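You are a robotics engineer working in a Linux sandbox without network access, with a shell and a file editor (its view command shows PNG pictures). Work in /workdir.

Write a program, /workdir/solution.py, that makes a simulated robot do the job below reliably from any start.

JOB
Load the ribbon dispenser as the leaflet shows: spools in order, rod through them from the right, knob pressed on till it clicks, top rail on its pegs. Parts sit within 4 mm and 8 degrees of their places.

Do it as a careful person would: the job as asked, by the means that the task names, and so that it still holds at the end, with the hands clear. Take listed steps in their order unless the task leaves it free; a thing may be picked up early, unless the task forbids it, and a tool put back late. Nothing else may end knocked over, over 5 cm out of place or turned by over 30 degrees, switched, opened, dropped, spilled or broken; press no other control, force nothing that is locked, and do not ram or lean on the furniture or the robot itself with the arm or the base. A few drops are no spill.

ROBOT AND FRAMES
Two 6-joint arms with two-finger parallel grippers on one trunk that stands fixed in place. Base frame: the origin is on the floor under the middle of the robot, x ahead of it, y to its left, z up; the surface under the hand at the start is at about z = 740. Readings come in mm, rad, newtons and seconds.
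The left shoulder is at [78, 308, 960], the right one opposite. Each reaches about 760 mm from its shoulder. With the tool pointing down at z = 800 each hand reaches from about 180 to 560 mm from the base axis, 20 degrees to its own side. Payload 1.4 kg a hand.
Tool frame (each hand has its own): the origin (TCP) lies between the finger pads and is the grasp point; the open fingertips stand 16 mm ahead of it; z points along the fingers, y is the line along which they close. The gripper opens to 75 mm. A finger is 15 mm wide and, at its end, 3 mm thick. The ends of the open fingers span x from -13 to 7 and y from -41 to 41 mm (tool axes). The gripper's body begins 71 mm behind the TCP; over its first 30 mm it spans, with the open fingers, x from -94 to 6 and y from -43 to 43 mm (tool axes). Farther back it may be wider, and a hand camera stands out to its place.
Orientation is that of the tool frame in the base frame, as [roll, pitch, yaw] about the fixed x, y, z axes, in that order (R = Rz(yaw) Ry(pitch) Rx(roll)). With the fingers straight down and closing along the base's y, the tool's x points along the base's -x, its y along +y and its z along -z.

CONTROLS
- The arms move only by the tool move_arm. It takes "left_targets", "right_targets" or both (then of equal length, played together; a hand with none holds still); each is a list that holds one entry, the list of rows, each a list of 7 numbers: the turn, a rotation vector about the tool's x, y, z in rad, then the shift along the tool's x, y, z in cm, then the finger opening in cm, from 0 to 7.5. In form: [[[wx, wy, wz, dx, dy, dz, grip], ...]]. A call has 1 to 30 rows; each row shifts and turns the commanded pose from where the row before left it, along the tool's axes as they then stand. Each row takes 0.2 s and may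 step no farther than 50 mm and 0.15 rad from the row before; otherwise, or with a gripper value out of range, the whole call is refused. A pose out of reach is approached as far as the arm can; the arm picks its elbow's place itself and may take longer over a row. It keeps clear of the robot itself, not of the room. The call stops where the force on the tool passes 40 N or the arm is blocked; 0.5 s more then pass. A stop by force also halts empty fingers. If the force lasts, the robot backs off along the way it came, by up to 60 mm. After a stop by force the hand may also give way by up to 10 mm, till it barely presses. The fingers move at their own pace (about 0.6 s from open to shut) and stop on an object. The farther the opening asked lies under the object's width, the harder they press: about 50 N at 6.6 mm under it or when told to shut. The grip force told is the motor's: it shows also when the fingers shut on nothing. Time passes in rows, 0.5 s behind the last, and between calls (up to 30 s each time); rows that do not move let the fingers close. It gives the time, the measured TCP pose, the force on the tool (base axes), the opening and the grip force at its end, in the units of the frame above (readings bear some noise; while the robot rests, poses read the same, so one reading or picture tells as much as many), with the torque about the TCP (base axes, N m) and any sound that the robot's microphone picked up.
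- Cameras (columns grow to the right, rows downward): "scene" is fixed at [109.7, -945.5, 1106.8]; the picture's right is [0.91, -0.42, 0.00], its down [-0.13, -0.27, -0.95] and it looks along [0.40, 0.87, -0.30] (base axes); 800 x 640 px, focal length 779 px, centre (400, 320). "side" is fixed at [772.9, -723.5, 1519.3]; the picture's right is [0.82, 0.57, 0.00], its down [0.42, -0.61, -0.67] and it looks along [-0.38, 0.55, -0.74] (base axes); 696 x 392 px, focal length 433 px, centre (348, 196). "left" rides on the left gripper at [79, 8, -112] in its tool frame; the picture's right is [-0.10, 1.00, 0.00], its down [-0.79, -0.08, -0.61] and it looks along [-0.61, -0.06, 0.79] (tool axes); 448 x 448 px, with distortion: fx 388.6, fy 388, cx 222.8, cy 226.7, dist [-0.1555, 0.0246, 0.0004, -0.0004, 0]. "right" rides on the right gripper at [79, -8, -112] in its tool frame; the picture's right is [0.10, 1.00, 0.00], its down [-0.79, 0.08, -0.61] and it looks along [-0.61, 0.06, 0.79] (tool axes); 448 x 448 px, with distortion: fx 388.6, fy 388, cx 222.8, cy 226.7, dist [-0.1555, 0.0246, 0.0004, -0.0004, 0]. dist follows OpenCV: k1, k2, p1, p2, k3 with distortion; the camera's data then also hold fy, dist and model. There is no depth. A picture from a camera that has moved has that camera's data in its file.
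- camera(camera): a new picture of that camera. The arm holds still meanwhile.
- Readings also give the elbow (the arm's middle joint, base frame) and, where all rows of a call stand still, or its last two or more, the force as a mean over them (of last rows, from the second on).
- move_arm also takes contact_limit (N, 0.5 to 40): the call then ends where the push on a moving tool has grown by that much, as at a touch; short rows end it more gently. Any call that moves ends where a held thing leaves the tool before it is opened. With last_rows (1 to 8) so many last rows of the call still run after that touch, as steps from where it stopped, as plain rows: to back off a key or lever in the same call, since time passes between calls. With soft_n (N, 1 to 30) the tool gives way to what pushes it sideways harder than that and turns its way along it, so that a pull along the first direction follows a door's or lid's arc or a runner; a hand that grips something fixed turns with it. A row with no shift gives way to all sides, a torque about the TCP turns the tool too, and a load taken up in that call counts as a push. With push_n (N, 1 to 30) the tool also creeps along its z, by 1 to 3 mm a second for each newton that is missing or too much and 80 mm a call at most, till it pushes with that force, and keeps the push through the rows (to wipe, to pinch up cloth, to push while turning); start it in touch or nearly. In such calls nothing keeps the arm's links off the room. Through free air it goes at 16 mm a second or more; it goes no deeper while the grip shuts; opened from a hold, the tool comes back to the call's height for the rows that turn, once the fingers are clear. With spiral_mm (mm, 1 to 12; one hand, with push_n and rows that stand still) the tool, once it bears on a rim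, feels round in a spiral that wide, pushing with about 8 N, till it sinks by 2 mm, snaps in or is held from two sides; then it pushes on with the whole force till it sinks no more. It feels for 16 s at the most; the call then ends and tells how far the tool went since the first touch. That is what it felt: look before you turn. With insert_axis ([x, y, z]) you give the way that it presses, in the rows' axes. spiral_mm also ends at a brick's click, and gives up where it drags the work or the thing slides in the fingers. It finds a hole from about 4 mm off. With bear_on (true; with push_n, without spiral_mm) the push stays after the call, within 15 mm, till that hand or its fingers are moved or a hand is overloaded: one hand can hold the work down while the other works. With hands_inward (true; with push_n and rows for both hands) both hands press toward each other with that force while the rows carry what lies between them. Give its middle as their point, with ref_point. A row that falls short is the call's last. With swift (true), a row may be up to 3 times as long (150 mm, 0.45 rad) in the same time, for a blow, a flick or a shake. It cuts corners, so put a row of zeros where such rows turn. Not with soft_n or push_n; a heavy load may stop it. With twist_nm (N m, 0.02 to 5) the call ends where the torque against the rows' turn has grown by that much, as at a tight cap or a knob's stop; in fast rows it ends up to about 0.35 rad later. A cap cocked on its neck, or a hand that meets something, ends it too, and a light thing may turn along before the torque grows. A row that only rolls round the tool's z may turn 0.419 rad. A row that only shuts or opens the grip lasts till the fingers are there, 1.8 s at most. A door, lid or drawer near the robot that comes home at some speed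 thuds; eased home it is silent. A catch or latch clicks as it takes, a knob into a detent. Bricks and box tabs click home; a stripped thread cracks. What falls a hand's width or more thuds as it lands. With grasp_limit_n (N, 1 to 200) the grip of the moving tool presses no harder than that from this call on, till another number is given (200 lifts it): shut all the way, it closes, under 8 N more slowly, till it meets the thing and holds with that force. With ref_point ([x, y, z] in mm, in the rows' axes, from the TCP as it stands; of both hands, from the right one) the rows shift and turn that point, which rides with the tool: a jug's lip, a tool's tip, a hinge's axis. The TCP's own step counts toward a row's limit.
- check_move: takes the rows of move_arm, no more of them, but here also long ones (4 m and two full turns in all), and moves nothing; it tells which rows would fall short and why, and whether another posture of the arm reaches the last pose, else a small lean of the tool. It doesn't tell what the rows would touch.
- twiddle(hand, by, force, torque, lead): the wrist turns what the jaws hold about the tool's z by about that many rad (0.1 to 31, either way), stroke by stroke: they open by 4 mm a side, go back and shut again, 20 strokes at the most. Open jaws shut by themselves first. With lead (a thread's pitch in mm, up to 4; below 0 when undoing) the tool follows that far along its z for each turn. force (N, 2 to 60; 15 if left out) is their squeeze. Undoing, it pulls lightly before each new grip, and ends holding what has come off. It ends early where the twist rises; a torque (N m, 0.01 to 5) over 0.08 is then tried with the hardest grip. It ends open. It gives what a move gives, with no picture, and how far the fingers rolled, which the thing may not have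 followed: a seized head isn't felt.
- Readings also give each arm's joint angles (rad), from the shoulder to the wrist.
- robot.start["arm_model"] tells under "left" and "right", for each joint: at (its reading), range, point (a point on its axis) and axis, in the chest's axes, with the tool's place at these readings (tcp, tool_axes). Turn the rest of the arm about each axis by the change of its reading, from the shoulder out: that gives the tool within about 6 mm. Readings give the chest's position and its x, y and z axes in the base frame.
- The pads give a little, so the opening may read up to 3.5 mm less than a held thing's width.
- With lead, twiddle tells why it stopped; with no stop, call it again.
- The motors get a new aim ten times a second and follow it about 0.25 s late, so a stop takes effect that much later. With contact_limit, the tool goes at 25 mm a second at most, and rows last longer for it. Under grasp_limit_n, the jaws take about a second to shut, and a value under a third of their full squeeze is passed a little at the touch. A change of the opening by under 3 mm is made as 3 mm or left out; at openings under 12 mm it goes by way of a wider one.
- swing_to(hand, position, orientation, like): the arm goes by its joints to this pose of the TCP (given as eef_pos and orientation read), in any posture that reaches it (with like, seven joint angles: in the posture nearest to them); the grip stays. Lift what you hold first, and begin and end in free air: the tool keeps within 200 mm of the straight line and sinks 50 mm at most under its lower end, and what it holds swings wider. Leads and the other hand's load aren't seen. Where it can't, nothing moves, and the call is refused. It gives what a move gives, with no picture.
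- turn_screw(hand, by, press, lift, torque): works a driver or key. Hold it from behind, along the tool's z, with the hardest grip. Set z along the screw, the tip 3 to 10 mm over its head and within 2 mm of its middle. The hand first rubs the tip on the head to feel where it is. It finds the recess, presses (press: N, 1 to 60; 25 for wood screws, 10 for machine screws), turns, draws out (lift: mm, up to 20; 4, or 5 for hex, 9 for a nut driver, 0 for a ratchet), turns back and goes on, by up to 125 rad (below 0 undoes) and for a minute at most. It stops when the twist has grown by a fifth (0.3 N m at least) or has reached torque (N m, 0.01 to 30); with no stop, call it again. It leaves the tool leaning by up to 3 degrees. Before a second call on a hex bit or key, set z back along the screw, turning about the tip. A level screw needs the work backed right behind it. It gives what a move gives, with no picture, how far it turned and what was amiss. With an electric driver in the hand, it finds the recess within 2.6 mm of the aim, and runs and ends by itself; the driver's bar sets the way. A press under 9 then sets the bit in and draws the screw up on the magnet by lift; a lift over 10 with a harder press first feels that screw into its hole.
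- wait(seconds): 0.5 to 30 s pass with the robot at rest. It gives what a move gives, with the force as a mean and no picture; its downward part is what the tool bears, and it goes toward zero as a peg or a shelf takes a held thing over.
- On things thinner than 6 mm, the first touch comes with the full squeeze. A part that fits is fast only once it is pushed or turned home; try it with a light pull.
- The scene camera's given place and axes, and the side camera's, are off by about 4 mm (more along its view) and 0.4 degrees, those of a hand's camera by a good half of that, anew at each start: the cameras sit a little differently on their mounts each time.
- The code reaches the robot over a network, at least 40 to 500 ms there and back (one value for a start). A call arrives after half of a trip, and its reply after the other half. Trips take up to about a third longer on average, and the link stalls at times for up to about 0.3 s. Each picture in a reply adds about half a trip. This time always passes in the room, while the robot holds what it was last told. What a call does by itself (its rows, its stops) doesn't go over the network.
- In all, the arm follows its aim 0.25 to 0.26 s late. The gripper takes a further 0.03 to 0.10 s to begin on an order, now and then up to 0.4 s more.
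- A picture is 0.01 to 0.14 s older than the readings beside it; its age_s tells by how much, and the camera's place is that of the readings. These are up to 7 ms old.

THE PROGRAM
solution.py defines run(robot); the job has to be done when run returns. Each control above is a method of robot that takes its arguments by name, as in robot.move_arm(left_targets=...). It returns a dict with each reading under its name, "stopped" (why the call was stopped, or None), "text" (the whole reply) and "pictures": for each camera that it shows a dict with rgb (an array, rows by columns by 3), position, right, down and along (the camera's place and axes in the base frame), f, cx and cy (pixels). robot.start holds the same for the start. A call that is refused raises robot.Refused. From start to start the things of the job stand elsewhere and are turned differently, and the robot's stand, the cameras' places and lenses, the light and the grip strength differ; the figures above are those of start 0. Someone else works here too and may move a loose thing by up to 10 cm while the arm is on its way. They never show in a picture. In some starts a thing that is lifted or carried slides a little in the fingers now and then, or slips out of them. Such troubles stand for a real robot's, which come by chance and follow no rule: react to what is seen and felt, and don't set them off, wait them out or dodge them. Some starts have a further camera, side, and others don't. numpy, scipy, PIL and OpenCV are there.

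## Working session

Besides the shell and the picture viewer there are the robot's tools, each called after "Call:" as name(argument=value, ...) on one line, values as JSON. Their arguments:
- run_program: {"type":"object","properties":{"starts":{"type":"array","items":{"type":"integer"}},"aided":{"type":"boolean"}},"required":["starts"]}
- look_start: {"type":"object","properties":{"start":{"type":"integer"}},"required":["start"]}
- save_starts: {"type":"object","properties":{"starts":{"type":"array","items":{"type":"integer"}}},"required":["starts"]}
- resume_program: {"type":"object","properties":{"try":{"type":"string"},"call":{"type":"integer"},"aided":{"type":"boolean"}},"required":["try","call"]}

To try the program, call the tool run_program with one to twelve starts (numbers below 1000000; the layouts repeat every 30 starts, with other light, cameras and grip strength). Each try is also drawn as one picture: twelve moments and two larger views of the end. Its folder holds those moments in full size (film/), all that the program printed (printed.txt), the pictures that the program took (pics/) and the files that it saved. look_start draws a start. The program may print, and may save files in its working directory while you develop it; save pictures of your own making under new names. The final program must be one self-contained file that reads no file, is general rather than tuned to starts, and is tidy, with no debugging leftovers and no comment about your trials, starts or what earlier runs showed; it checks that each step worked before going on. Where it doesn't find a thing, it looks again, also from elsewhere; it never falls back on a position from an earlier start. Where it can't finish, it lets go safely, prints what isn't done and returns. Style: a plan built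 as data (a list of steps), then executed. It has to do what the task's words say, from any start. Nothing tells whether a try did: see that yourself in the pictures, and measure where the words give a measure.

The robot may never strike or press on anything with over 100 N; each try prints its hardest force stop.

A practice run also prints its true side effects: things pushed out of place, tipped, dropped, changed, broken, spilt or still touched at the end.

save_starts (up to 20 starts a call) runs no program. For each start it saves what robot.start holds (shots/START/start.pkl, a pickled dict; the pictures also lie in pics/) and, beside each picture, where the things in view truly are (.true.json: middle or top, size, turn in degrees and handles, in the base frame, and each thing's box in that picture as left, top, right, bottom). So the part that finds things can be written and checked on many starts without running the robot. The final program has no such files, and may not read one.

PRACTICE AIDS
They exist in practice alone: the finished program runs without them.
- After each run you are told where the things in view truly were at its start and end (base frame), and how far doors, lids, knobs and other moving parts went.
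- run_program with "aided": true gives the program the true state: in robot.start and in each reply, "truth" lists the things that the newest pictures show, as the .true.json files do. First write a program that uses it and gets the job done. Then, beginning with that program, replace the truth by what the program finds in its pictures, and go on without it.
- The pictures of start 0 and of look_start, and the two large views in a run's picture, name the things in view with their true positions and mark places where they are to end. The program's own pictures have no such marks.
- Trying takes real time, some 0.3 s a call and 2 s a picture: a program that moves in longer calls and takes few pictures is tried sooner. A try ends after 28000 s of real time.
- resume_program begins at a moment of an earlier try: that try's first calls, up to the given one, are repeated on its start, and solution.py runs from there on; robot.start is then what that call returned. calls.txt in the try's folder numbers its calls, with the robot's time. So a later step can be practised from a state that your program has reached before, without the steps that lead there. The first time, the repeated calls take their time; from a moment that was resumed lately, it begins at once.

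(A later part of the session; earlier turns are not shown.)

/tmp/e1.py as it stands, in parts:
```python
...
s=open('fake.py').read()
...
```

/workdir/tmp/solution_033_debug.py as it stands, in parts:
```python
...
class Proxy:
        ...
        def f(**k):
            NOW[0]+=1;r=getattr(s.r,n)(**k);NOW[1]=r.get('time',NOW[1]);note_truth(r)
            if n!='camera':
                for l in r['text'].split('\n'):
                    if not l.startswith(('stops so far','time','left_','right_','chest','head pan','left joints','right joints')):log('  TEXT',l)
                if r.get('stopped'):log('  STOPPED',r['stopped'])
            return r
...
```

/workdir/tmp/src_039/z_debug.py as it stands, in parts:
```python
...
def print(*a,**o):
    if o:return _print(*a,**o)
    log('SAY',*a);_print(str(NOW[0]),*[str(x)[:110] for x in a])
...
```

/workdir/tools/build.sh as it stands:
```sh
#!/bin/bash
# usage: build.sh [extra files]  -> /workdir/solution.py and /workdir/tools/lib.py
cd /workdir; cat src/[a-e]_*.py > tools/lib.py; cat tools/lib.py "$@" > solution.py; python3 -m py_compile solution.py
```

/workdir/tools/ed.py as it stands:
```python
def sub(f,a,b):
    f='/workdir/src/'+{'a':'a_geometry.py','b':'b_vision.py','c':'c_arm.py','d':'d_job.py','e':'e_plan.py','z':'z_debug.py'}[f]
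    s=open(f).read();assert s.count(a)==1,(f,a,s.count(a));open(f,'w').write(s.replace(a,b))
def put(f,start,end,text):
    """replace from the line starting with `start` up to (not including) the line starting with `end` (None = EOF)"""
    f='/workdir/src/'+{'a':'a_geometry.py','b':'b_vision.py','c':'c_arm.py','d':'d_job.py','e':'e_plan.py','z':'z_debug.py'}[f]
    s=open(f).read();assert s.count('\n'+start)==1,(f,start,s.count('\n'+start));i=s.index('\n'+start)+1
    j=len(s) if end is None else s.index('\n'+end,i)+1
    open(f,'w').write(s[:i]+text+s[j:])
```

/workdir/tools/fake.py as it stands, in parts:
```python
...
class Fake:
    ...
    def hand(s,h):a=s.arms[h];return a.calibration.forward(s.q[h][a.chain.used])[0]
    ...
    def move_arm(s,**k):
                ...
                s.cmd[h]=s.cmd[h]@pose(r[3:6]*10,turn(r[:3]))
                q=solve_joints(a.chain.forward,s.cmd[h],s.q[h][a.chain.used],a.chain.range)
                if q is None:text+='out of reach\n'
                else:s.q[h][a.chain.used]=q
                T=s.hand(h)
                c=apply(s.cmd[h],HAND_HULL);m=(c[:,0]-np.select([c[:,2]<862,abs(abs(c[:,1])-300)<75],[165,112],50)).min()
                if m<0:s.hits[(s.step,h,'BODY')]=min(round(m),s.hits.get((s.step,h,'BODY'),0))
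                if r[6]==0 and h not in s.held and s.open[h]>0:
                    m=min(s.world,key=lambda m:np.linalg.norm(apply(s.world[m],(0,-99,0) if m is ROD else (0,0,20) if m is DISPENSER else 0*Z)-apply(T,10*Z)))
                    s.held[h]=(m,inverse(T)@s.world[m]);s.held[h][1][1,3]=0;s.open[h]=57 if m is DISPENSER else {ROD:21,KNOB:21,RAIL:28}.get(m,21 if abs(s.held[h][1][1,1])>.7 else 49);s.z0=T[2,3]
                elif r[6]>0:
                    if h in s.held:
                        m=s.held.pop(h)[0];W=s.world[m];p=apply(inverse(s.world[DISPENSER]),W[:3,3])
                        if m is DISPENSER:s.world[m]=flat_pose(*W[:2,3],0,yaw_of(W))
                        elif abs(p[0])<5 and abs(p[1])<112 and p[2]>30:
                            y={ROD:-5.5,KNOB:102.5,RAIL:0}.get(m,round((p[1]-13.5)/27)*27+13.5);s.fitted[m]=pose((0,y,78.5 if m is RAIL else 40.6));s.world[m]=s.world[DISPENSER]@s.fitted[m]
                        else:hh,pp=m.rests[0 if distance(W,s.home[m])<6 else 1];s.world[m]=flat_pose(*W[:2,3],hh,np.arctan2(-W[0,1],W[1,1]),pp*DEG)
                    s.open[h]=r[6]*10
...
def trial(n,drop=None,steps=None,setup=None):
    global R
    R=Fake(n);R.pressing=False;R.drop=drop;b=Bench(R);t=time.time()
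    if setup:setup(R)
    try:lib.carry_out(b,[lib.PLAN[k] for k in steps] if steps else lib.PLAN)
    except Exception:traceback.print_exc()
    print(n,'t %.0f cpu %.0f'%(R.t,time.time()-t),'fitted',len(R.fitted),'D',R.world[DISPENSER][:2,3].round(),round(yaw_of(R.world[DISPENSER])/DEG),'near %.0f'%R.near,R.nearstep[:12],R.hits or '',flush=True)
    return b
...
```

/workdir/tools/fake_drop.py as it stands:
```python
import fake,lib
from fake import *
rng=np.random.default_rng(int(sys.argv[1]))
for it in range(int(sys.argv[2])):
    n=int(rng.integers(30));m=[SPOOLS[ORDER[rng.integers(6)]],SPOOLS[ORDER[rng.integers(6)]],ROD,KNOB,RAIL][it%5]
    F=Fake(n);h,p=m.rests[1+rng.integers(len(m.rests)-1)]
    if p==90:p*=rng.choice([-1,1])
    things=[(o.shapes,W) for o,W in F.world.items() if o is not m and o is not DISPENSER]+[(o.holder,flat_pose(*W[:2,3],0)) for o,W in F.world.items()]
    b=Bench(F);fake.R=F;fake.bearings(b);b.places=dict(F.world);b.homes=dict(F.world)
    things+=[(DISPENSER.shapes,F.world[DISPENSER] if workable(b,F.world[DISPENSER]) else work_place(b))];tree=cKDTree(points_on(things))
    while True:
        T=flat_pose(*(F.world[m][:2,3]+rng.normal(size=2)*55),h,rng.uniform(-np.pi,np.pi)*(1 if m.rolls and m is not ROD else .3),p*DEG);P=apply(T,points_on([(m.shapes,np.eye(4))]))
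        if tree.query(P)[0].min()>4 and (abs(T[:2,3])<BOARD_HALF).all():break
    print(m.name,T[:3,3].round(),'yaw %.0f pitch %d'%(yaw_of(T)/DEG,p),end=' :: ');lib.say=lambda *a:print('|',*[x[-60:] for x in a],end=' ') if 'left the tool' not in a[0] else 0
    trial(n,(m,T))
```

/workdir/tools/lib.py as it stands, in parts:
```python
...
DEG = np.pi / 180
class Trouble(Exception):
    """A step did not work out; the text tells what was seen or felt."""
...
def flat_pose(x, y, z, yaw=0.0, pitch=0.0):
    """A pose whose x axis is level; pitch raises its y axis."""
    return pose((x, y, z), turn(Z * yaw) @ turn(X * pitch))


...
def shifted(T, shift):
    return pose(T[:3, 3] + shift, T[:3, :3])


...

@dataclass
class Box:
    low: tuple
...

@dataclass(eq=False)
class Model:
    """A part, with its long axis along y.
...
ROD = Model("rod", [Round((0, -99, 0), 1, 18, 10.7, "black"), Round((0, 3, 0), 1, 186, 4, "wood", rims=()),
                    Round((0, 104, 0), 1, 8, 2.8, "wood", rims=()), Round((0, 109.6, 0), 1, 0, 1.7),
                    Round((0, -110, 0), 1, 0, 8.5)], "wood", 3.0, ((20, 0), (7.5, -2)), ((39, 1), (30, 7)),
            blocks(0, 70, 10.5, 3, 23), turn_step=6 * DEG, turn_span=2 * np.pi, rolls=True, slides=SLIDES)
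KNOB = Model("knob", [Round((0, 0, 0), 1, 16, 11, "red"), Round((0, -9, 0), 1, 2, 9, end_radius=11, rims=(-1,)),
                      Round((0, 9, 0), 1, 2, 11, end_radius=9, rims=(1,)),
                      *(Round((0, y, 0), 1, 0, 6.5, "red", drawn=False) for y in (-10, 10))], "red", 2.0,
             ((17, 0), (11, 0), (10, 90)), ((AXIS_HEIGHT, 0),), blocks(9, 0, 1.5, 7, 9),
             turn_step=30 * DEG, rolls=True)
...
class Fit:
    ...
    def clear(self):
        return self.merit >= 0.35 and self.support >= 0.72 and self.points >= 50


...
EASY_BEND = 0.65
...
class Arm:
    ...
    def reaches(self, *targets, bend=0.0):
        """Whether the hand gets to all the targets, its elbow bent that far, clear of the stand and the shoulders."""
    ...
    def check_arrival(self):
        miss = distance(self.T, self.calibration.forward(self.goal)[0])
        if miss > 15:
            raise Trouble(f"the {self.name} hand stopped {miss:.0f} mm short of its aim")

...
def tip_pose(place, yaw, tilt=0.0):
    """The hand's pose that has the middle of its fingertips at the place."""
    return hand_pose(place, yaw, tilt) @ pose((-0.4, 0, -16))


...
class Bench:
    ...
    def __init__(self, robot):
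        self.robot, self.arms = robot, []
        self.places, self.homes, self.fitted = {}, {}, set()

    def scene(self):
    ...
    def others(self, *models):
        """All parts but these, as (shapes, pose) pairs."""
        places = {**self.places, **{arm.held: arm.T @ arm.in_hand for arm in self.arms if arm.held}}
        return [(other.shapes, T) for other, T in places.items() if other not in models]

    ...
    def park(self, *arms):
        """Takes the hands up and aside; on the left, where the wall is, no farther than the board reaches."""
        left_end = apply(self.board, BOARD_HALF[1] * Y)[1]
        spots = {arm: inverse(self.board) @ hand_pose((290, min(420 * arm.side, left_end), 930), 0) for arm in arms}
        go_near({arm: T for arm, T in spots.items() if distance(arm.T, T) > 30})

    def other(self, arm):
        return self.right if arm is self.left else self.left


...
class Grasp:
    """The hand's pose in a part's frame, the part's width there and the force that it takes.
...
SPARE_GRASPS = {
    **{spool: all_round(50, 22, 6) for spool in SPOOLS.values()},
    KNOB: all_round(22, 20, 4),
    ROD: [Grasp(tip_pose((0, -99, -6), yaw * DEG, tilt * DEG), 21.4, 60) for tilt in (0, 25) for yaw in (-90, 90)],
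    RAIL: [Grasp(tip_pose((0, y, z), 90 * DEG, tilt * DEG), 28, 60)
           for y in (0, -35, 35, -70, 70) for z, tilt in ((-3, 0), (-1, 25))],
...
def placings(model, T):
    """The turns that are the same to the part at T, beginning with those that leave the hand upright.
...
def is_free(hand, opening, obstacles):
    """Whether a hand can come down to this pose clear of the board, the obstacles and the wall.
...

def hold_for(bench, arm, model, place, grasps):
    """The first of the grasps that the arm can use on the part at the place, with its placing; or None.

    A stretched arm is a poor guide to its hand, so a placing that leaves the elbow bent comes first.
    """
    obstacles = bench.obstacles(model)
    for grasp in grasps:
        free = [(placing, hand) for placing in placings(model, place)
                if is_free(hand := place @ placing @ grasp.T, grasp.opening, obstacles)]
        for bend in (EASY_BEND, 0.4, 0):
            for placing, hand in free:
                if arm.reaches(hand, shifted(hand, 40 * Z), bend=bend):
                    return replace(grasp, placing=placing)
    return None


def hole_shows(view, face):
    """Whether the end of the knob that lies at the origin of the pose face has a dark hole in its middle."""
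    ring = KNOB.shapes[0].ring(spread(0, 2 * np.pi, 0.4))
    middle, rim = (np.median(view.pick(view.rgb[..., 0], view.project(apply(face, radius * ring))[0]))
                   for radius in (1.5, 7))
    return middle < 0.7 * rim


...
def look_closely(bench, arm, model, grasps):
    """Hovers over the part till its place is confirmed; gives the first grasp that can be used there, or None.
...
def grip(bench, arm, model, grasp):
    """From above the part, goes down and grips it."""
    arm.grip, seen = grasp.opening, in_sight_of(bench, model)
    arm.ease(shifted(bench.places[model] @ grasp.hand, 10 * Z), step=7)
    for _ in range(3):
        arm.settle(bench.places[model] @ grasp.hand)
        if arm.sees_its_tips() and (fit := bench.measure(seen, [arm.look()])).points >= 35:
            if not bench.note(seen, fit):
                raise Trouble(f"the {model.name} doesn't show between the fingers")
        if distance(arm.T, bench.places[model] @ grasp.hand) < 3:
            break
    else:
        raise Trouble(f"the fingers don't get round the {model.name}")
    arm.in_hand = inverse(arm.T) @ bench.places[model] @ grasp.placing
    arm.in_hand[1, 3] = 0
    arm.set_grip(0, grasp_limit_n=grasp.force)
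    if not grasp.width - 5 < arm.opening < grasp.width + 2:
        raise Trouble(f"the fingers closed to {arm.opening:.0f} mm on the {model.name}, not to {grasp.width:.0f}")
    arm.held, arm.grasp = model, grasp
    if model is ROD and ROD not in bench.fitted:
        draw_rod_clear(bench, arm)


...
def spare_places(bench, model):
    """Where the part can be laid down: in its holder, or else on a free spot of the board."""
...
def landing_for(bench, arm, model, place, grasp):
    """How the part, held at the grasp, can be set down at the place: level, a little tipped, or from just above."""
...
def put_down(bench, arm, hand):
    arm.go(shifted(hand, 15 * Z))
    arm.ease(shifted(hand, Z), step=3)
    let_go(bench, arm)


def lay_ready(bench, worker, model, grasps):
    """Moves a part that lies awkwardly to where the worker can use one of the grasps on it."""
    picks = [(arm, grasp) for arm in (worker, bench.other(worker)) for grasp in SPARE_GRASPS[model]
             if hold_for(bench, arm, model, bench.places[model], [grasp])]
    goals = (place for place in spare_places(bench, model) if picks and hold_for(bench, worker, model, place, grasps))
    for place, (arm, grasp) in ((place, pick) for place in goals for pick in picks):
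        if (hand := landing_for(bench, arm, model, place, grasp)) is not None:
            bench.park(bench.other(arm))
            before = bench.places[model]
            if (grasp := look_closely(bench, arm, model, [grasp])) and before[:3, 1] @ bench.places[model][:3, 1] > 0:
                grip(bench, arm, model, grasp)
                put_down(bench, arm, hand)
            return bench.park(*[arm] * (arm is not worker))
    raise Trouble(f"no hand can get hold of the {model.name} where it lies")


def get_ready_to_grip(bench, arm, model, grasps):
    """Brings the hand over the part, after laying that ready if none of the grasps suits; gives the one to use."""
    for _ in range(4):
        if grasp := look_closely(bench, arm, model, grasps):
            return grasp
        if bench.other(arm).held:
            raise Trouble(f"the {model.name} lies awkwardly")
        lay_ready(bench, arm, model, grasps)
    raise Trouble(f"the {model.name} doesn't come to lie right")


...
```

```bash
cd /workdir/tools; export PYTHONPATH=.:$PYTHONPATH; (timeout 570 python fake_drop.py 101 30 > /tmp/f1.txt 2>&1 & timeout 570 python fake_drop.py 102 30 > /tmp/f2.txt 2>&1; wait); cut -c1-300 /tmp/f1.txt /tmp/f2.txt
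```

```text
blue spool [142. 234.  11.] yaw -90 pitch -90 :: load the blue spool: left the tool
9 t 634 cpu 16 fitted 9 D [-100.   60.] 0 near 38 push the rod {('find the parts', 'left', 'WALL'): 13}
blue spool [ 56. 121.  16.] yaw -102 pitch 77 :: load the blue spool: left the tool
23 t 643 cpu 20 fitted 9 D [ 35. -45.] 0 near 38 push the rod 
rod [ 159. -190.    8.] yaw 11 pitch -2 :: push the rod through: left the tool
push the rod through: no hand can get hold of the rod where it lies
push the rod through: no hand can get hold of the rod where it lies
push the rod through: no hand can get hold of the rod where it lies
push the rod through: no hand can get hold of the rod where it lies
Not done: push the rod through; press the knob on; centre the rod; put the rail on its pegs; check the whole
24 t 497 cpu 12 fitted 6 D [-70. -15.] 0 near 57 push the rod 
knob [-76. 180.  11.] yaw 52 pitch 0 :: press the knob on: left the tool
9 t 654 cpu 24 fitted 9 D [-100.   45.] 0 near 38 press the kn {('find the parts', 'left', 'WALL'): 13}
rail [ -21. -263.    4.] yaw 46 pitch 0 :: put the rail on its pegs: left the tool
12 t 573 cpu 10 fitted 9 D [-100.  -15.] 0 near 38 push the rod 
black spool [-93. 155.  16.] yaw -43 pitch 77 :: load the black spool: left the tool
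1 t 660 cpu 16 fitted 9 D [ 5. 45.] 0 near 38 push the rod 
red spool [151. 212.  16.] yaw 31 pitch 77 :: load the red spool: left the tool
load the red spool: no hand can get hold of the red spool where it lies
load the red spool: no hand can get hold of the red spool where it lies
load the red spool: no hand can get hold of the red spool where it lies
load the red spool: no hand can get hold of the red spool where it lies
Not done: load the red spool; load the black spool; load the pink spool; load the green spool; load the white spool; load the blue spool; lay the knob ready; check the spools; push the rod through; press the knob on; centre the rod; put the rail on its pegs; check the whole
29 t 204 cpu 9 fitted 0 D [-55. -15.] 0 near 57 find the par 
rod [ 126. -265.    8.] yaw 43 pitch -2 :: push the rod through: left the tool
push the rod through: no hand can get hold of the rod where it lies
push the rod through: no hand can get hold of the rod where it lies
push the rod through: no hand can get hold of the rod where it lies
push the rod through: no hand can get hold of the rod where it lies
Not done: push the rod through; press the knob on; centre the rod; put the rail on its pegs; check the whole
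5 t 479 cpu 10 fitted 6 D [-10.  60.] 0 near 57 push the rod 
knob [-114.  294.   10.] yaw -169 pitch -90 :: press the knob on: left the tool
4 t 659 cpu 15 fitted 9 D [-10. -45.] 0 near 38 push the rod 
rail [ -50. -292.    4.] yaw -2 pitch 0 :: put the rail on its pegs: left the tool
17 t 579 cpu 10 fitted 9 D [-10. -45.] 0 near 38 push the rod 
green spool [153. 281.  25.] yaw 61 pitch 0 :: load the green spool: left the tool
2 t 560 cpu 10 fitted 9 D [ 5. 15.] 0 near 38 push the rod {('find the parts', 'right', 'BODY'): -9}
blue spool [151. 303.  25.] yaw 117 pitch 0 :: load the blue spool: left the tool
27 t 566 cpu 10 fitted 9 D [-10.  45.] 0 near 38 push the rod 
rod [ 148. -272.    8.] yaw 38 pitch -2 :: push the rod through: left the tool
19 t 587 cpu 12 fitted 9 D [-10.  15.] 0 near 38 push the rod 
knob [-142.  159.   11.] yaw 73 pitch 0 :: press the knob on: left the tool
4 t 654 cpu 15 fitted 9 D [-10. -45.] 0 near 38 push the rod 
rail [  21. -290.    4.] yaw -37 pitch 0 :: put the rail on its pegs: left the tool
6 t 596 cpu 12 fitted 9 D [-25. -30.] 0 near 38 push the rod 
pink spool [ 47. 149.  16.] yaw -150 pitch 77 :: load the pink spool: left the tool
16 t 662 cpu 16 fitted 9 D [-55.  60.] 0 near 38 push the rod 
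blue spool [153. 253.  16.] yaw -89 pitch 77 :: load the blue spool: left the tool
14 t 594 cpu 13 fitted 9 D [-10. -30.] 0 near 38 push the rod 
rod [  87. -270.    8.] yaw 49 pitch -2 :: push the rod through: left the tool
push the rod through: no hand can get hold of the rod where it lies
push the rod through: no hand can get hold of the rod where it lies
push the rod through: no hand can get hold of the rod where it lies
push the rod through: no hand can get hold of the rod where it lies
Not done: push the rod through; press the knob on; centre the rod; put the rail on its pegs; check the whole
14 t 470 cpu 11 fitted 6 D [-10. -30.] 0 near 57 push the rod 
knob [-48. 227.  10.] yaw 65 pitch -90 :: press the knob on: left the tool
19 t 618 cpu 12 fitted 9 D [-10.  15.] 0 near 38 press the kn 
rail [-146. -263.    4.] yaw 1 pitch 0 :: put the rail on its pegs: left the tool
3 t 571 cpu 11 fitted 9 D [-100.  -15.] 0 near 38 push the rod 
blue spool [111. 130.  25.] yaw 33 pitch 0 :: load the blue spool: left the tool
14 t 563 cpu 10 fitted 9 D [-10. -30.] 0 near 38 push the rod 
blue spool [ 29. 147.  25.] yaw -56 pitch 0 :: load the blue spool: left the tool
10 t 577 cpu 11 fitted 9 D [-25. -30.] 0 near 38 push the rod 
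rod [ 124. -214.    8.] yaw 47 pitch -2 :: push the rod through: left the tool
push the rod through: no hand can get hold of the rod where it lies
push the rod through: no hand can get hold of the rod where it lies
push the rod through: no hand can get hold of the rod where it lies
push the rod through: no hand can get hold of the rod where it lies
Not done: push the rod through; press the knob on; centre the rod; put the rail on its pegs; check the whole
9 t 480 cpu 13 fitted 6 D [-100.   60.] 0 near 97 push the rod {('find the parts', 'left', 'WALL'): 13}
knob [-39. 232.  10.] yaw 13 pitch 90 :: press the knob on: left the tool
20 t 630 cpu 12 fitted 9 D [-10.  60.] 0 near 38 push the rod 
rail [ -20. -212.    4.] yaw 28 pitch 0 :: put the rail on its pegs: left the tool
3 t 609 cpu 14 fitted 9 D [-100.   -0.] 8 near 38 push the rod 
blue spool [148. 212.  16.] yaw 49 pitch 77 :: load the blue spool: left the tool
2 t 595 cpu 11 fitted 9 D [ 5. 15.] 0 near 38 push the rod {('find the parts', 'right', 'BODY'): -9}
red spool [154. 219.  11.] yaw 23 pitch -90 :: load the red spool: left the tool
24 t 628 cpu 14 fitted 9 D [-70. -15.] 0 near 38 push the rod 
rod [  42. -197.    8.] yaw -20 pitch -2 :: push the rod through: left the tool
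10 t 577 cpu 10 fitted 9 D [-25. -30.] 0 near 38 push the rod 
knob [-98. 259.  10.] yaw 179 pitch -90 :: press the knob on: left the tool
5 t 633 cpu 14 fitted 9 D [-10.  60.] 0 near 38 push the rod 
rail [ -73. -166.    4.] yaw 47 pitch 0 :: put the rail on its pegs: left the tool
23 t 620 cpu 20 fitted 9 D [ 35. -45.] 0 near 38 push the rod 
red spool [152. 252.  11.] yaw -122 pitch -90 :: load the red spool: left the tool
13 t 627 cpu 14 fitted 9 D [-85.  60.] 0 near 38 push the rod {('find the parts', 'left', 'WALL'): 1}
green spool [136. 361.  16.] yaw -74 pitch 77 :: load the green spool: left the tool
24 t 630 cpu 15 fitted 9 D [-70. -15.] 0 near 38 push the rod 
rod [  90. -359.    8.] yaw -50 pitch -2 :: push the rod through: left the tool
21 t 608 cpu 11 fitted 9 D [-55. -15.] 0 near 38 push the rod 
knob [-73. 141.  10.] yaw -150 pitch -90 :: press the knob on: left the tool
2 t 621 cpu 13 fitted 9 D [ 5. 15.] 0 near 38 press the kn {('find the parts', 'right', 'BODY'): -9}
rail [ -22. -217.    4.] yaw -14 pitch 0 :: put the rail on its pegs: left the tool
20 t 563 cpu 9 fitted 9 D [-10.  60.] 0 near 38 push the rod 
green spool [134. 331.  25.] yaw -10 pitch 0 :: load the green spool: left the tool
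16 t 593 cpu 12 fitted 9 D [-25.  75.] 0 near 38 push the rod 
white spool [-64. 302.  11.] yaw -132 pitch -90 :: load the white spool: left the tool
10 t 606 cpu 12 fitted 9 D [-25. -30.] 0 near 38 push the rod 
rod [  82. -226.    8.] yaw 38 pitch -2 :: push the rod through: left the tool
push the rod through: no hand can get hold of the rod where it lies
push the rod through: no hand can get hold of the rod where it lies
push the rod through: no hand can get hold of the rod where it lies
push the rod through: no hand can get hold of the rod where it lies
Not done: push the rod through; press the knob on; centre the rod; put the rail on its pegs; check the whole
14 t 499 cpu 11 fitted 6 D [-10. -15.] 0 near 57 push the rod 
knob [-51. 292.  10.] yaw -12 pitch -90 :: press the knob on: left the tool
7 t 667 cpu 14 fitted 9 D [-70.  45.] 0 near 2 press the kn 
rail [ -96. -244.    4.] yaw 28 pitch 0 :: put the rail on its pegs: left the tool
26 t 604 cpu 11 fitted 9 D [ 5. -0.] 0 near 38 push the rod 
black spool [-100.   86.   16.] yaw -48 pitch 77 :: load the black spool: left the tool
10 t 629 cpu 13 fitted 9 D [-10. -45.] 0 near 38 push the rod {('load the black spool', 'left', 'BODY'): -1}
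blue spool [-51. 130.  16.] yaw -0 pitch 77 :: load the blue spool: left the tool
8 t 662 cpu 15 fitted 9 D [-100.  -15.] 0 near 38 push the rod 
rod [  16. -201.    8.] yaw -27 pitch -2 :: push the rod through: left the tool
15 t 631 cpu 13 fitted 9 D [-25. -15.] 8 near 42 push the rod 
knob [-48. 188.  10.] yaw -122 pitch 90 :: press the knob on: left the tool
13 t 670 cpu 15 fitted 9 D [-85.  60.] 0 near 7 press the kn {('find the parts', 'left', 'WALL'): 1}
rail [-114. -220.    4.] yaw 49 pitch 0 :: put the rail on its pegs: left the tool
15 t 603 cpu 11 fitted 9 D [-10. -45.] 0 near 38 push the rod 
blue spool [151. 219.  11.] yaw 38 pitch 90 :: load the blue spool: left the tool
10 t 608 cpu 13 fitted 9 D [-25. -30.] 0 near 38 push the rod 
green spool [ 18. 376.  16.] yaw 76 pitch 77 :: load the green spool: left the tool
5 t 609 cpu 12 fitted 9 D [-10.  60.] 0 near 38 push the rod 
rod [ 153. -350.    8.] yaw -53 pitch -2 :: push the rod through: left the tool
push the rod through: no hand can get hold of the rod where it lies
push the rod through: no hand can get hold of the rod where it lies
push the rod through: no hand can get hold of the rod where it lies
push the rod through: no hand can get hold of the rod where it lies
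Not done: push the rod through; press the knob on; centre the rod; put the rail on its pegs; check the whole
7 t 505 cpu 12 fitted 6 D [-70.  45.] 0 near 97 push the rod 
knob [-129.  265.   11.] yaw -17 pitch 0 :: press the knob on: left the tool
3 t 599 cpu 11 fitted 9 D [-100.  -15.] 0 near 38 press the kn 
rail [-144. -189.    4.] yaw -29 pitch 0 :: put the rail on its pegs: left the tool
14 t 587 cpu 12 fitted 9 D [-10. -30.] 0 near 38 push the rod 
green spool [ 32. 369.  25.] yaw 157 pitch 0 :: load the green spool: left the tool
13 t 598 cpu 13 fitted 9 D [-85.  60.] 0 near 38 push the rod {('find the parts', 'left', 'WALL'): 1}
white spool [-53. 235.  25.] yaw 127 pitch 0 :: load the white spool: left the tool
7 t 607 cpu 12 fitted 9 D [-70.  45.] 0 near 38 push the rod 
rod [  62. -179.    8.] yaw 18 pitch -2 :: push the rod through: left the tool
27 t 565 cpu 10 fitted 9 D [-10.  45.] 0 near 38 push the rod 
knob [-95. 164.  10.] yaw -30 pitch 90 :: press the knob on: left the tool
22 t 654 cpu 14 fitted 9 D [-25.  45.] 0 near 38 press the kn 
rail [-131. -205.    4.] yaw 51 pitch 0 :: put the rail on its pegs: left the tool
15 t 625 cpu 13 fitted 9 D [-10. -45.] 0 near 38 push the rod 
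pink spool [ 48. 145.  25.] yaw 88 pitch 0 :: load the pink spool: left the tool
27 t 596 cpu 11 fitted 9 D [-40.  45.] 0 near 38 push the rod 
red spool [150. 286.  11.] yaw -152 pitch 90 :: load the red spool: left the tool
25 t 632 cpu 13 fitted 9 D [-10.  30.] 0 near 38 push the rod 
rod [  97. -299.    8.] yaw -31 pitch -2 :: push the rod through: left the tool
24 t 624 cpu 13 fitted 9 D [-70. -15.] 0 near 38 push the rod 
knob [-26. 142.  10.] yaw 50 pitch -90 :: press the knob on: left the tool
13 t 697 cpu 19 fitted 9 D [-100.   60.] 8 near 38 push the rod {('find the parts', 'left', 'WALL'): 1}
rail [-127. -193.    4.] yaw 42 pitch 0 :: put the rail on its pegs: left the tool
16 t 622 cpu 14 fitted 9 D [-25.  75.] 0 near 38 push the rod 
```

```bash
cd /workdir; for r in runs/0{2[5-9],3[0-9]}_*; do grep -H "left the tool\|has left the fingers\|doesn't show in the hand\|no hand can" $r/printed.txt 2>/dev/null | grep -v STAGED | sed 's/runs\///; s/\/printed.txt//' | cut -c1-110; done | awk '{k=$1" "$2" "$3" "$4" "$5; if(k!=p)print; p=k}' | head -80
```

```text
025_start32:181 load the black spool: the black spool doesn't show in the hand
025_start33:69 turn the dispenser to face the robot: stopped in row 15 (right hand): the held thing left the t
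025_start34:188 load the white spool: stopped in row 7 (left hand): the held thing left the tool; the commande
026_start36:407 push the rod through: the rod doesn't show in the hand
026_start36:495 push the rod through: the rod doesn't show in the hand
026_start39:327 put the rail on its pegs: stopped in row 13 (right hand): the held thing left the tool; the co
026_start40:259 centre the rod: the rod doesn't show in the hand
026_start41:261 centre the rod: the rod doesn't show in the hand
027_start49:273 put the rail on its pegs: stopped in row 5 (right hand): the held thing left the tool; the com
028_start56:72 load the red spool: stopped in row 6 (left hand): the held thing left the tool; the commanded p
028_start60:56 turn the dispenser to face the robot: stopped in row 6 (right hand): the held thing left the to
028_start61:36 turn the dispenser to face the robot: stopped in row 6 (right hand): the held thing left the to
031_start67:292 press the knob on: stopped in row 14 (left hand): the held thing left the tool; the commanded 
031_start70:40 turn the dispenser to face the robot: stopped in row 29 (right hand): the held thing left the t
031_start70:130 load the pink spool: stopped in row 8 (left hand): the held thing left the tool; the commanded
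033_start99:101 load the pink spool: stopped in row 8 (left hand): the held thing left the tool; the commanded
033_start99:240 load the blue spool: stopped in row 12 (left hand): the held thing left the tool; the commande
034_start1020:322 load the blue spool: the blue spool doesn't show in the hand
034_start1028:56 turn the dispenser to face the robot: stopped in row 5 (right hand): the held thing left the 
034_start1028:202 load the white spool: stopped in row 6 (left hand): the held thing left the tool; the comman
034_start1033:470 put the rail on its pegs: the rail doesn't show in the hand
035_start1037:38 turn the dispenser to face the robot: stopped in row 17 (right hand): the held thing left the
035_start1053:59 load the red spool: stopped in row 6 (left hand): the held thing left the tool; the commanded
035_start1066:196 load the blue spool: stopped in row 6 (left hand): the held thing left the tool; the command
035_start1066:410 put the rail on its pegs: stopped in row 5 (right hand): the held thing left the tool; the c
036_start2012:237 press the knob on: stopped in row 13 (left hand): the held thing left the tool; the commande
036_start2015:38 turn the dispenser to face the robot: stopped in row 6 (right hand): the held thing left the 
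036_start2026:55 turn the dispenser to face the robot: stopped in row 4 (right hand): the held thing left the 
036_start2026:296 press the knob on: stopped in row 16 (left hand): the held thing left the tool; the commande
036_start2035:37 turn the dispenser to face the robot: stopped in row 5 (right hand): the held thing left the 
036_start2039:36 turn the dispenser to face the robot: stopped in row 6 (right hand): the held thing left the 
036_start2039:183 load the green spool: stopped in row 15 (left hand): the held thing left the tool; the comma
038_start3004:37 turn the dispenser to face the robot: stopped in row 6 (right hand): the held thing left the 
038_start3006:55 turn the dispenser to face the robot: stopped in row 6 (right hand): the held thing left the 
038_start3012:55 load the red spool: stopped in row 6 (left hand): the held thing left the tool; the commanded
039_start4042:load the pink spool: stopped in row 9 (left hand): the held thing left the tool; the commanded p
039_start4044:load the white spool: stopped in row 7 (left hand): the held thing left the tool; the commanded 
039_start4049:press the knob on: stopped in row 6 (left hand): the held thing left the tool; the commanded pos
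```

```bash
cd /workdir/tools; export PYTHONPATH=.:$PYTHONPATH; cat > /tmp/t3.py <<'E'
import fake,lib,traceback
from fake import *
_m=Fake.move_arm
def mv(s,**k):
    n0=s.near;h0=dict(s.hits);r=_m(s,**k)
    if (s.near<n0 and s.near<30) or s.hits!=h0:
        print('near %.0f'%s.near,s.hits,[f.name for f in traceback.extract_stack()][5:-2],{h:s.hand(h)[:3,3].round() for h in s.cmd},[s.hand(h)[:3,0] for h in s.cmd])
    return r
Fake.move_arm=mv
trial(7,(KNOB,flat_pose(-51,292,10,0,-90*DEG)))
trial(13,(KNOB,flat_pose(-48,188,10,0,90*DEG)))
for n in(0,9):trial(n,(KNOB,Fake(n).world[KNOB]@flat_pose(0,0,0,np.pi)))
E
python /tmp/t3.py 2>&1 | cut -c1-420
```

```text
press the knob on: left the tool
near 6 {} ['press_knob', 'prepare_knob', 'get_ready_to_grip', 'lay_ready', 'look_closely', 'go', 'play'] {'left': array([-161.,  374.,  184.]), 'right': array([-84., 298.,  84.])} [array([-1.  , -0.03, -0.  ]), array([ 0.75, -0.13,  0.64])]
near 2 {} ['press_knob', 'prepare_knob', 'get_ready_to_grip', 'lay_ready', 'put_down', 'go', 'play'] {'left': array([-161.,  374.,  184.]), 'right': array([-99., 193.,  44.])} [array([-1.  , -0.03, -0.  ]), array([ 0.29, -0.8 , -0.52])]
7 t 667 cpu 14 fitted 9 D [-70.  45.] 0 near 2 press the kn 
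near 494 {('find the parts', 'left', 'WALL'): 1} ['survey', 'go_near', 'play'] {'left': array([-70., 386., 155.]), 'right': array([-136., -320.,  155.])} [array([-0.  ,  0.98, -0.17]), array([-0.98, -0.  , -0.17])]
press the knob on: left the tool
13 t 661 cpu 14 fitted 9 D [-85.  60.] 0 near 38 press the kn {('find the parts', 'left', 'WALL'): 1}
press the knob on: left the tool
press the knob on: the knob lies awkwardly
near 25 {} ['press_knob', 'prepare_knob', 'get_ready_to_grip', 'lay_ready', 'put_down', 'go', 'play'] {'left': array([-113.,  380.,  184.]), 'right': array([-50., 225., 130.])} [array([-1., -0., -0.]), array([-0.8 ,  0.55, -0.25])]
near 8 {} ['press_knob', 'prepare_knob', 'get_ready_to_grip', 'lay_ready', 'put_down', 'go', 'play'] {'left': array([-113.,  380.,  184.]), 'right': array([-47., 227.,  41.])} [array([-1., -0., -0.]), array([-0.68,  0.68, -0.26])]
0 t 715 cpu 38 fitted 9 D [-25.  75.] 0 near 8 press the kn 
near 515 {('find the parts', 'left', 'WALL'): 13} ['survey', 'go_near', 'play'] {'left': array([-70., 386., 155.]), 'right': array([-136., -320.,  155.])} [array([ 0.  ,  0.98, -0.17]), array([-0.98,  0.  , -0.17])]
press the knob on: left the tool
press the knob on: the knob lies awkwardly
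near 38 {('find the parts', 'left', 'WALL'): 13, ('press the knob on', 'left', 'dispenser'): 10} ['press_knob', 'prepare_knob', 'get_ready_to_grip', 'lay_ready', 'put_down', 'ease', 'play'] {'left': array([-45., 180.,  25.]), 'right': array([-142., -209.,  184.])} [array([0.71, 0.71, 0.  ]), array([-1.  ,  0.02,  0.  ])]
9 t 715 cpu 28 fitted 9 D [-100.   60.] 0 near 38 push the rod {('find the parts', 'left', 'WALL'): 13, ('press the knob on', 'left', 'dispenser'): 10}
```

```bash
cd /workdir/tools; export PYTHONPATH=.:$PYTHONPATH; python - <<'E'
from ed import *
put('d','def hold_for(','def hole_shows(','''def hold_for(bench, arm, model, place, grasps):
    """The first of the grasps that the arm can use on the part at the place, with its placing; or None.

    A hand keeps away from the end of the board where the other one waits.  A stretched arm is a poor guide
    to its hand, so a placing that leaves the elbow bent comes first.
    """
    obstacles = bench.obstacles(model)
    for grasp in grasps if arm.side * place[1, 3] > -160 else ():
        hands = [(placing, place @ placing @ grasp.T) for placing in placings(model, place)]
        free = [(placing, hand) for placing, hand in hands
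                if all(is_free(hand, opening, obstacles) for opening in (grasp.opening, grasp.width))]
        for bend in (EASY_BEND, 0.4, 0):
            for placing, hand in free:
                if arm.reaches(hand, shifted(hand, 40 * Z), bend=bend):
                    return replace(grasp, placing=placing)
    return None


''')
sub('d','''    ROD: [Grasp(tip_pose((0, -99, -6), yaw * DEG, tilt * DEG), 21.4, 60) for tilt in (0, 25) for yaw in (-90, 90)],
''','''    ROD: [Grasp(tip_pose((0, y, z), yaw * DEG, tilt * DEG), width, 60) for tilt in (0, 25) for yaw in (-90, 90)
          for y, z, width in ((-99, -6, 21.4), (-35, -3.5, 8), (15, -2.5, 8))],
''')
E
cd ..; tools/build.sh; cd tools; cat > fake_rod.py <<'E'
import fake,lib
from fake import *
said=[];lib.print=lambda *a:said.append(' '.join(a)[-48:])
for n,x,y,yaw in ((24,159,-190,11),(5,126,-265,43),(14,87,-270,49),(9,124,-214,47),(14,82,-226,38),(7,153,-350,-53)):
    said.clear();trial(n,(ROD,flat_pose(x,y,7.5,yaw*DEG,-2*DEG)));print('     ',*dict.fromkeys(said[1:-1]),sep=' | ')
E
sed -i 's/m=min(s.world,key=lambda m:np.linalg.norm(apply(s.world\[m\],(0,-99,0) if m is ROD else (0,0,20) if m is DISPENSER else 0\*Z)-apply(T,10\*Z)))/m=min(s.world,key=lambda m:np.linalg.norm(apply(s.world[m],[(0,-99,0),(0,-35,0),(0,15,0)] if m is ROD else [(0,0,20)] if m is DISPENSER else [0*Z])-apply(T,10*Z),axis=1).min())/; s/{ROD:21,KNOB:21,RAIL:28}/{ROD:21 if apply(inverse(s.world[ROD]),T[:3,3])[1]<-70 else 7,KNOB:21,RAIL:28}/' fake.py; (python fake_rod.py > /tmp/f1.txt 2>&1 & python /tmp/t3.py > /tmp/f2.txt 2>&1; wait); cut -c1-300 /tmp/f1.txt /tmp/f2.txt
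```

```text
24 t 620 cpu 13 fitted 9 D [-70. -15.] 0 near 38 push the rod 
     
5 t 599 cpu 12 fitted 9 D [-10.  60.] 0 near 38 push the rod 
     
14 t 591 cpu 11 fitted 9 D [-10. -30.] 0 near 38 push the rod 
     
9 t 602 cpu 15 fitted 9 D [-100.   60.] 0 near 38 push the rod {('find the parts', 'left', 'WALL'): 13}
     
14 t 619 cpu 13 fitted 9 D [-10. -15.] 0 near 38 push the rod 
     
7 t 633 cpu 14 fitted 9 D [-70.  45.] 0 near 38 push the rod 
     
press the knob on: left the tool
7 t 661 cpu 15 fitted 9 D [-70.  45.] 0 near 38 press the kn 
near 494 {('find the parts', 'left', 'WALL'): 1} ['survey', 'go_near', 'play'] {'left': array([-70., 386., 155.]), 'right': array([-136., -320.,  155.])} [array([-0.  ,  0.98, -0.17]), array([-0.98, -0.  , -0.17])]
press the knob on: left the tool
13 t 653 cpu 15 fitted 9 D [-85.  60.] 0 near 38 push the rod {('find the parts', 'left', 'WALL'): 1}
press the knob on: left the tool
press the knob on: the knob lies awkwardly
0 t 719 cpu 32 fitted 9 D [-25.  75.] 0 near 38 push the rod 
near 515 {('find the parts', 'left', 'WALL'): 13} ['survey', 'go_near', 'play'] {'left': array([-70., 386., 155.]), 'right': array([-136., -320.,  155.])} [array([ 0.  ,  0.98, -0.17]), array([-0.98,  0.  , -0.17])]
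press the knob on: left the tool
press the knob on: the knob lies awkwardly
9 t 714 cpu 24 fitted 9 D [-100.   60.] 0 near 38 push the rod {('find the parts', 'left', 'WALL'): 13}
```

```bash
cd /workdir/tools; export PYTHONPATH=.:$PYTHONPATH; python - <<'E'
from ed import *
put('d','def lay_ready(','def get_ready_to_grip(','''def lay_ready(bench, worker, model, grasps):
    """Moves a part that lies awkwardly to where the worker can use one of the grasps on it.

    A way of picking it up that has missed is left out while there are others.
    """
    picks = [(arm, grasp) for arm in (worker, bench.other(worker)) for grasp in SPARE_GRASPS[model]
             if hold_for(bench, arm, model, bench.places[model], [grasp])]
    goals = (place for place in spare_places(bench, model) if picks and hold_for(bench, worker, model, place, grasps))
    picks = [pick for pick in picks if pick not in bench.misses] or picks
    for place, (arm, grasp) in ((place, pick) for place in goals for pick in picks):
        if (hand := landing_for(bench, arm, model, place, grasp)) is not None:
            bench.park(bench.other(arm))
            bench.misses.append((arm, grasp))
            before = bench.places[model]
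            if (grasp := look_closely(bench, arm, model, [grasp])) and before[:3, 1] @ bench.places[model][:3, 1] > 0:
                grip(bench, arm, model, grasp)
            bench.misses.pop()
            if arm.held:
                put_down(bench, arm, hand)
            return bench.park(*[arm] * (arm is not worker))
    bench.misses.clear()
    raise Trouble(f"no hand can get hold of the {model.name} where it lies")


''')
sub('d','''@dataclass
class Grasp:''','''@dataclass(eq=False)
class Grasp:''')
sub('d','''        self.places, self.homes, self.fitted = {}, {}, set()
''','''        self.places, self.homes, self.fitted, self.misses = {}, {}, set(), []
''')
sub('d','''10 * Z), step=7)
''','''10 * Z), step=7)
    arm.check_arrival()
''')
E
cd ..; tools/build.sh; cat runs/03[3-8]_*/ease.txt | grep "'step': 7" | sed 's/.*} \[//; s/\] q.*//' | awk '{d=sqrt($1*$1+$2*$2+$3*$3); if(d>6)print d}' | sort -n | tr '\n' ' '; cat runs/03[3-8]_*/ease.txt | grep -c "'step': 7"
```

```text
271
```

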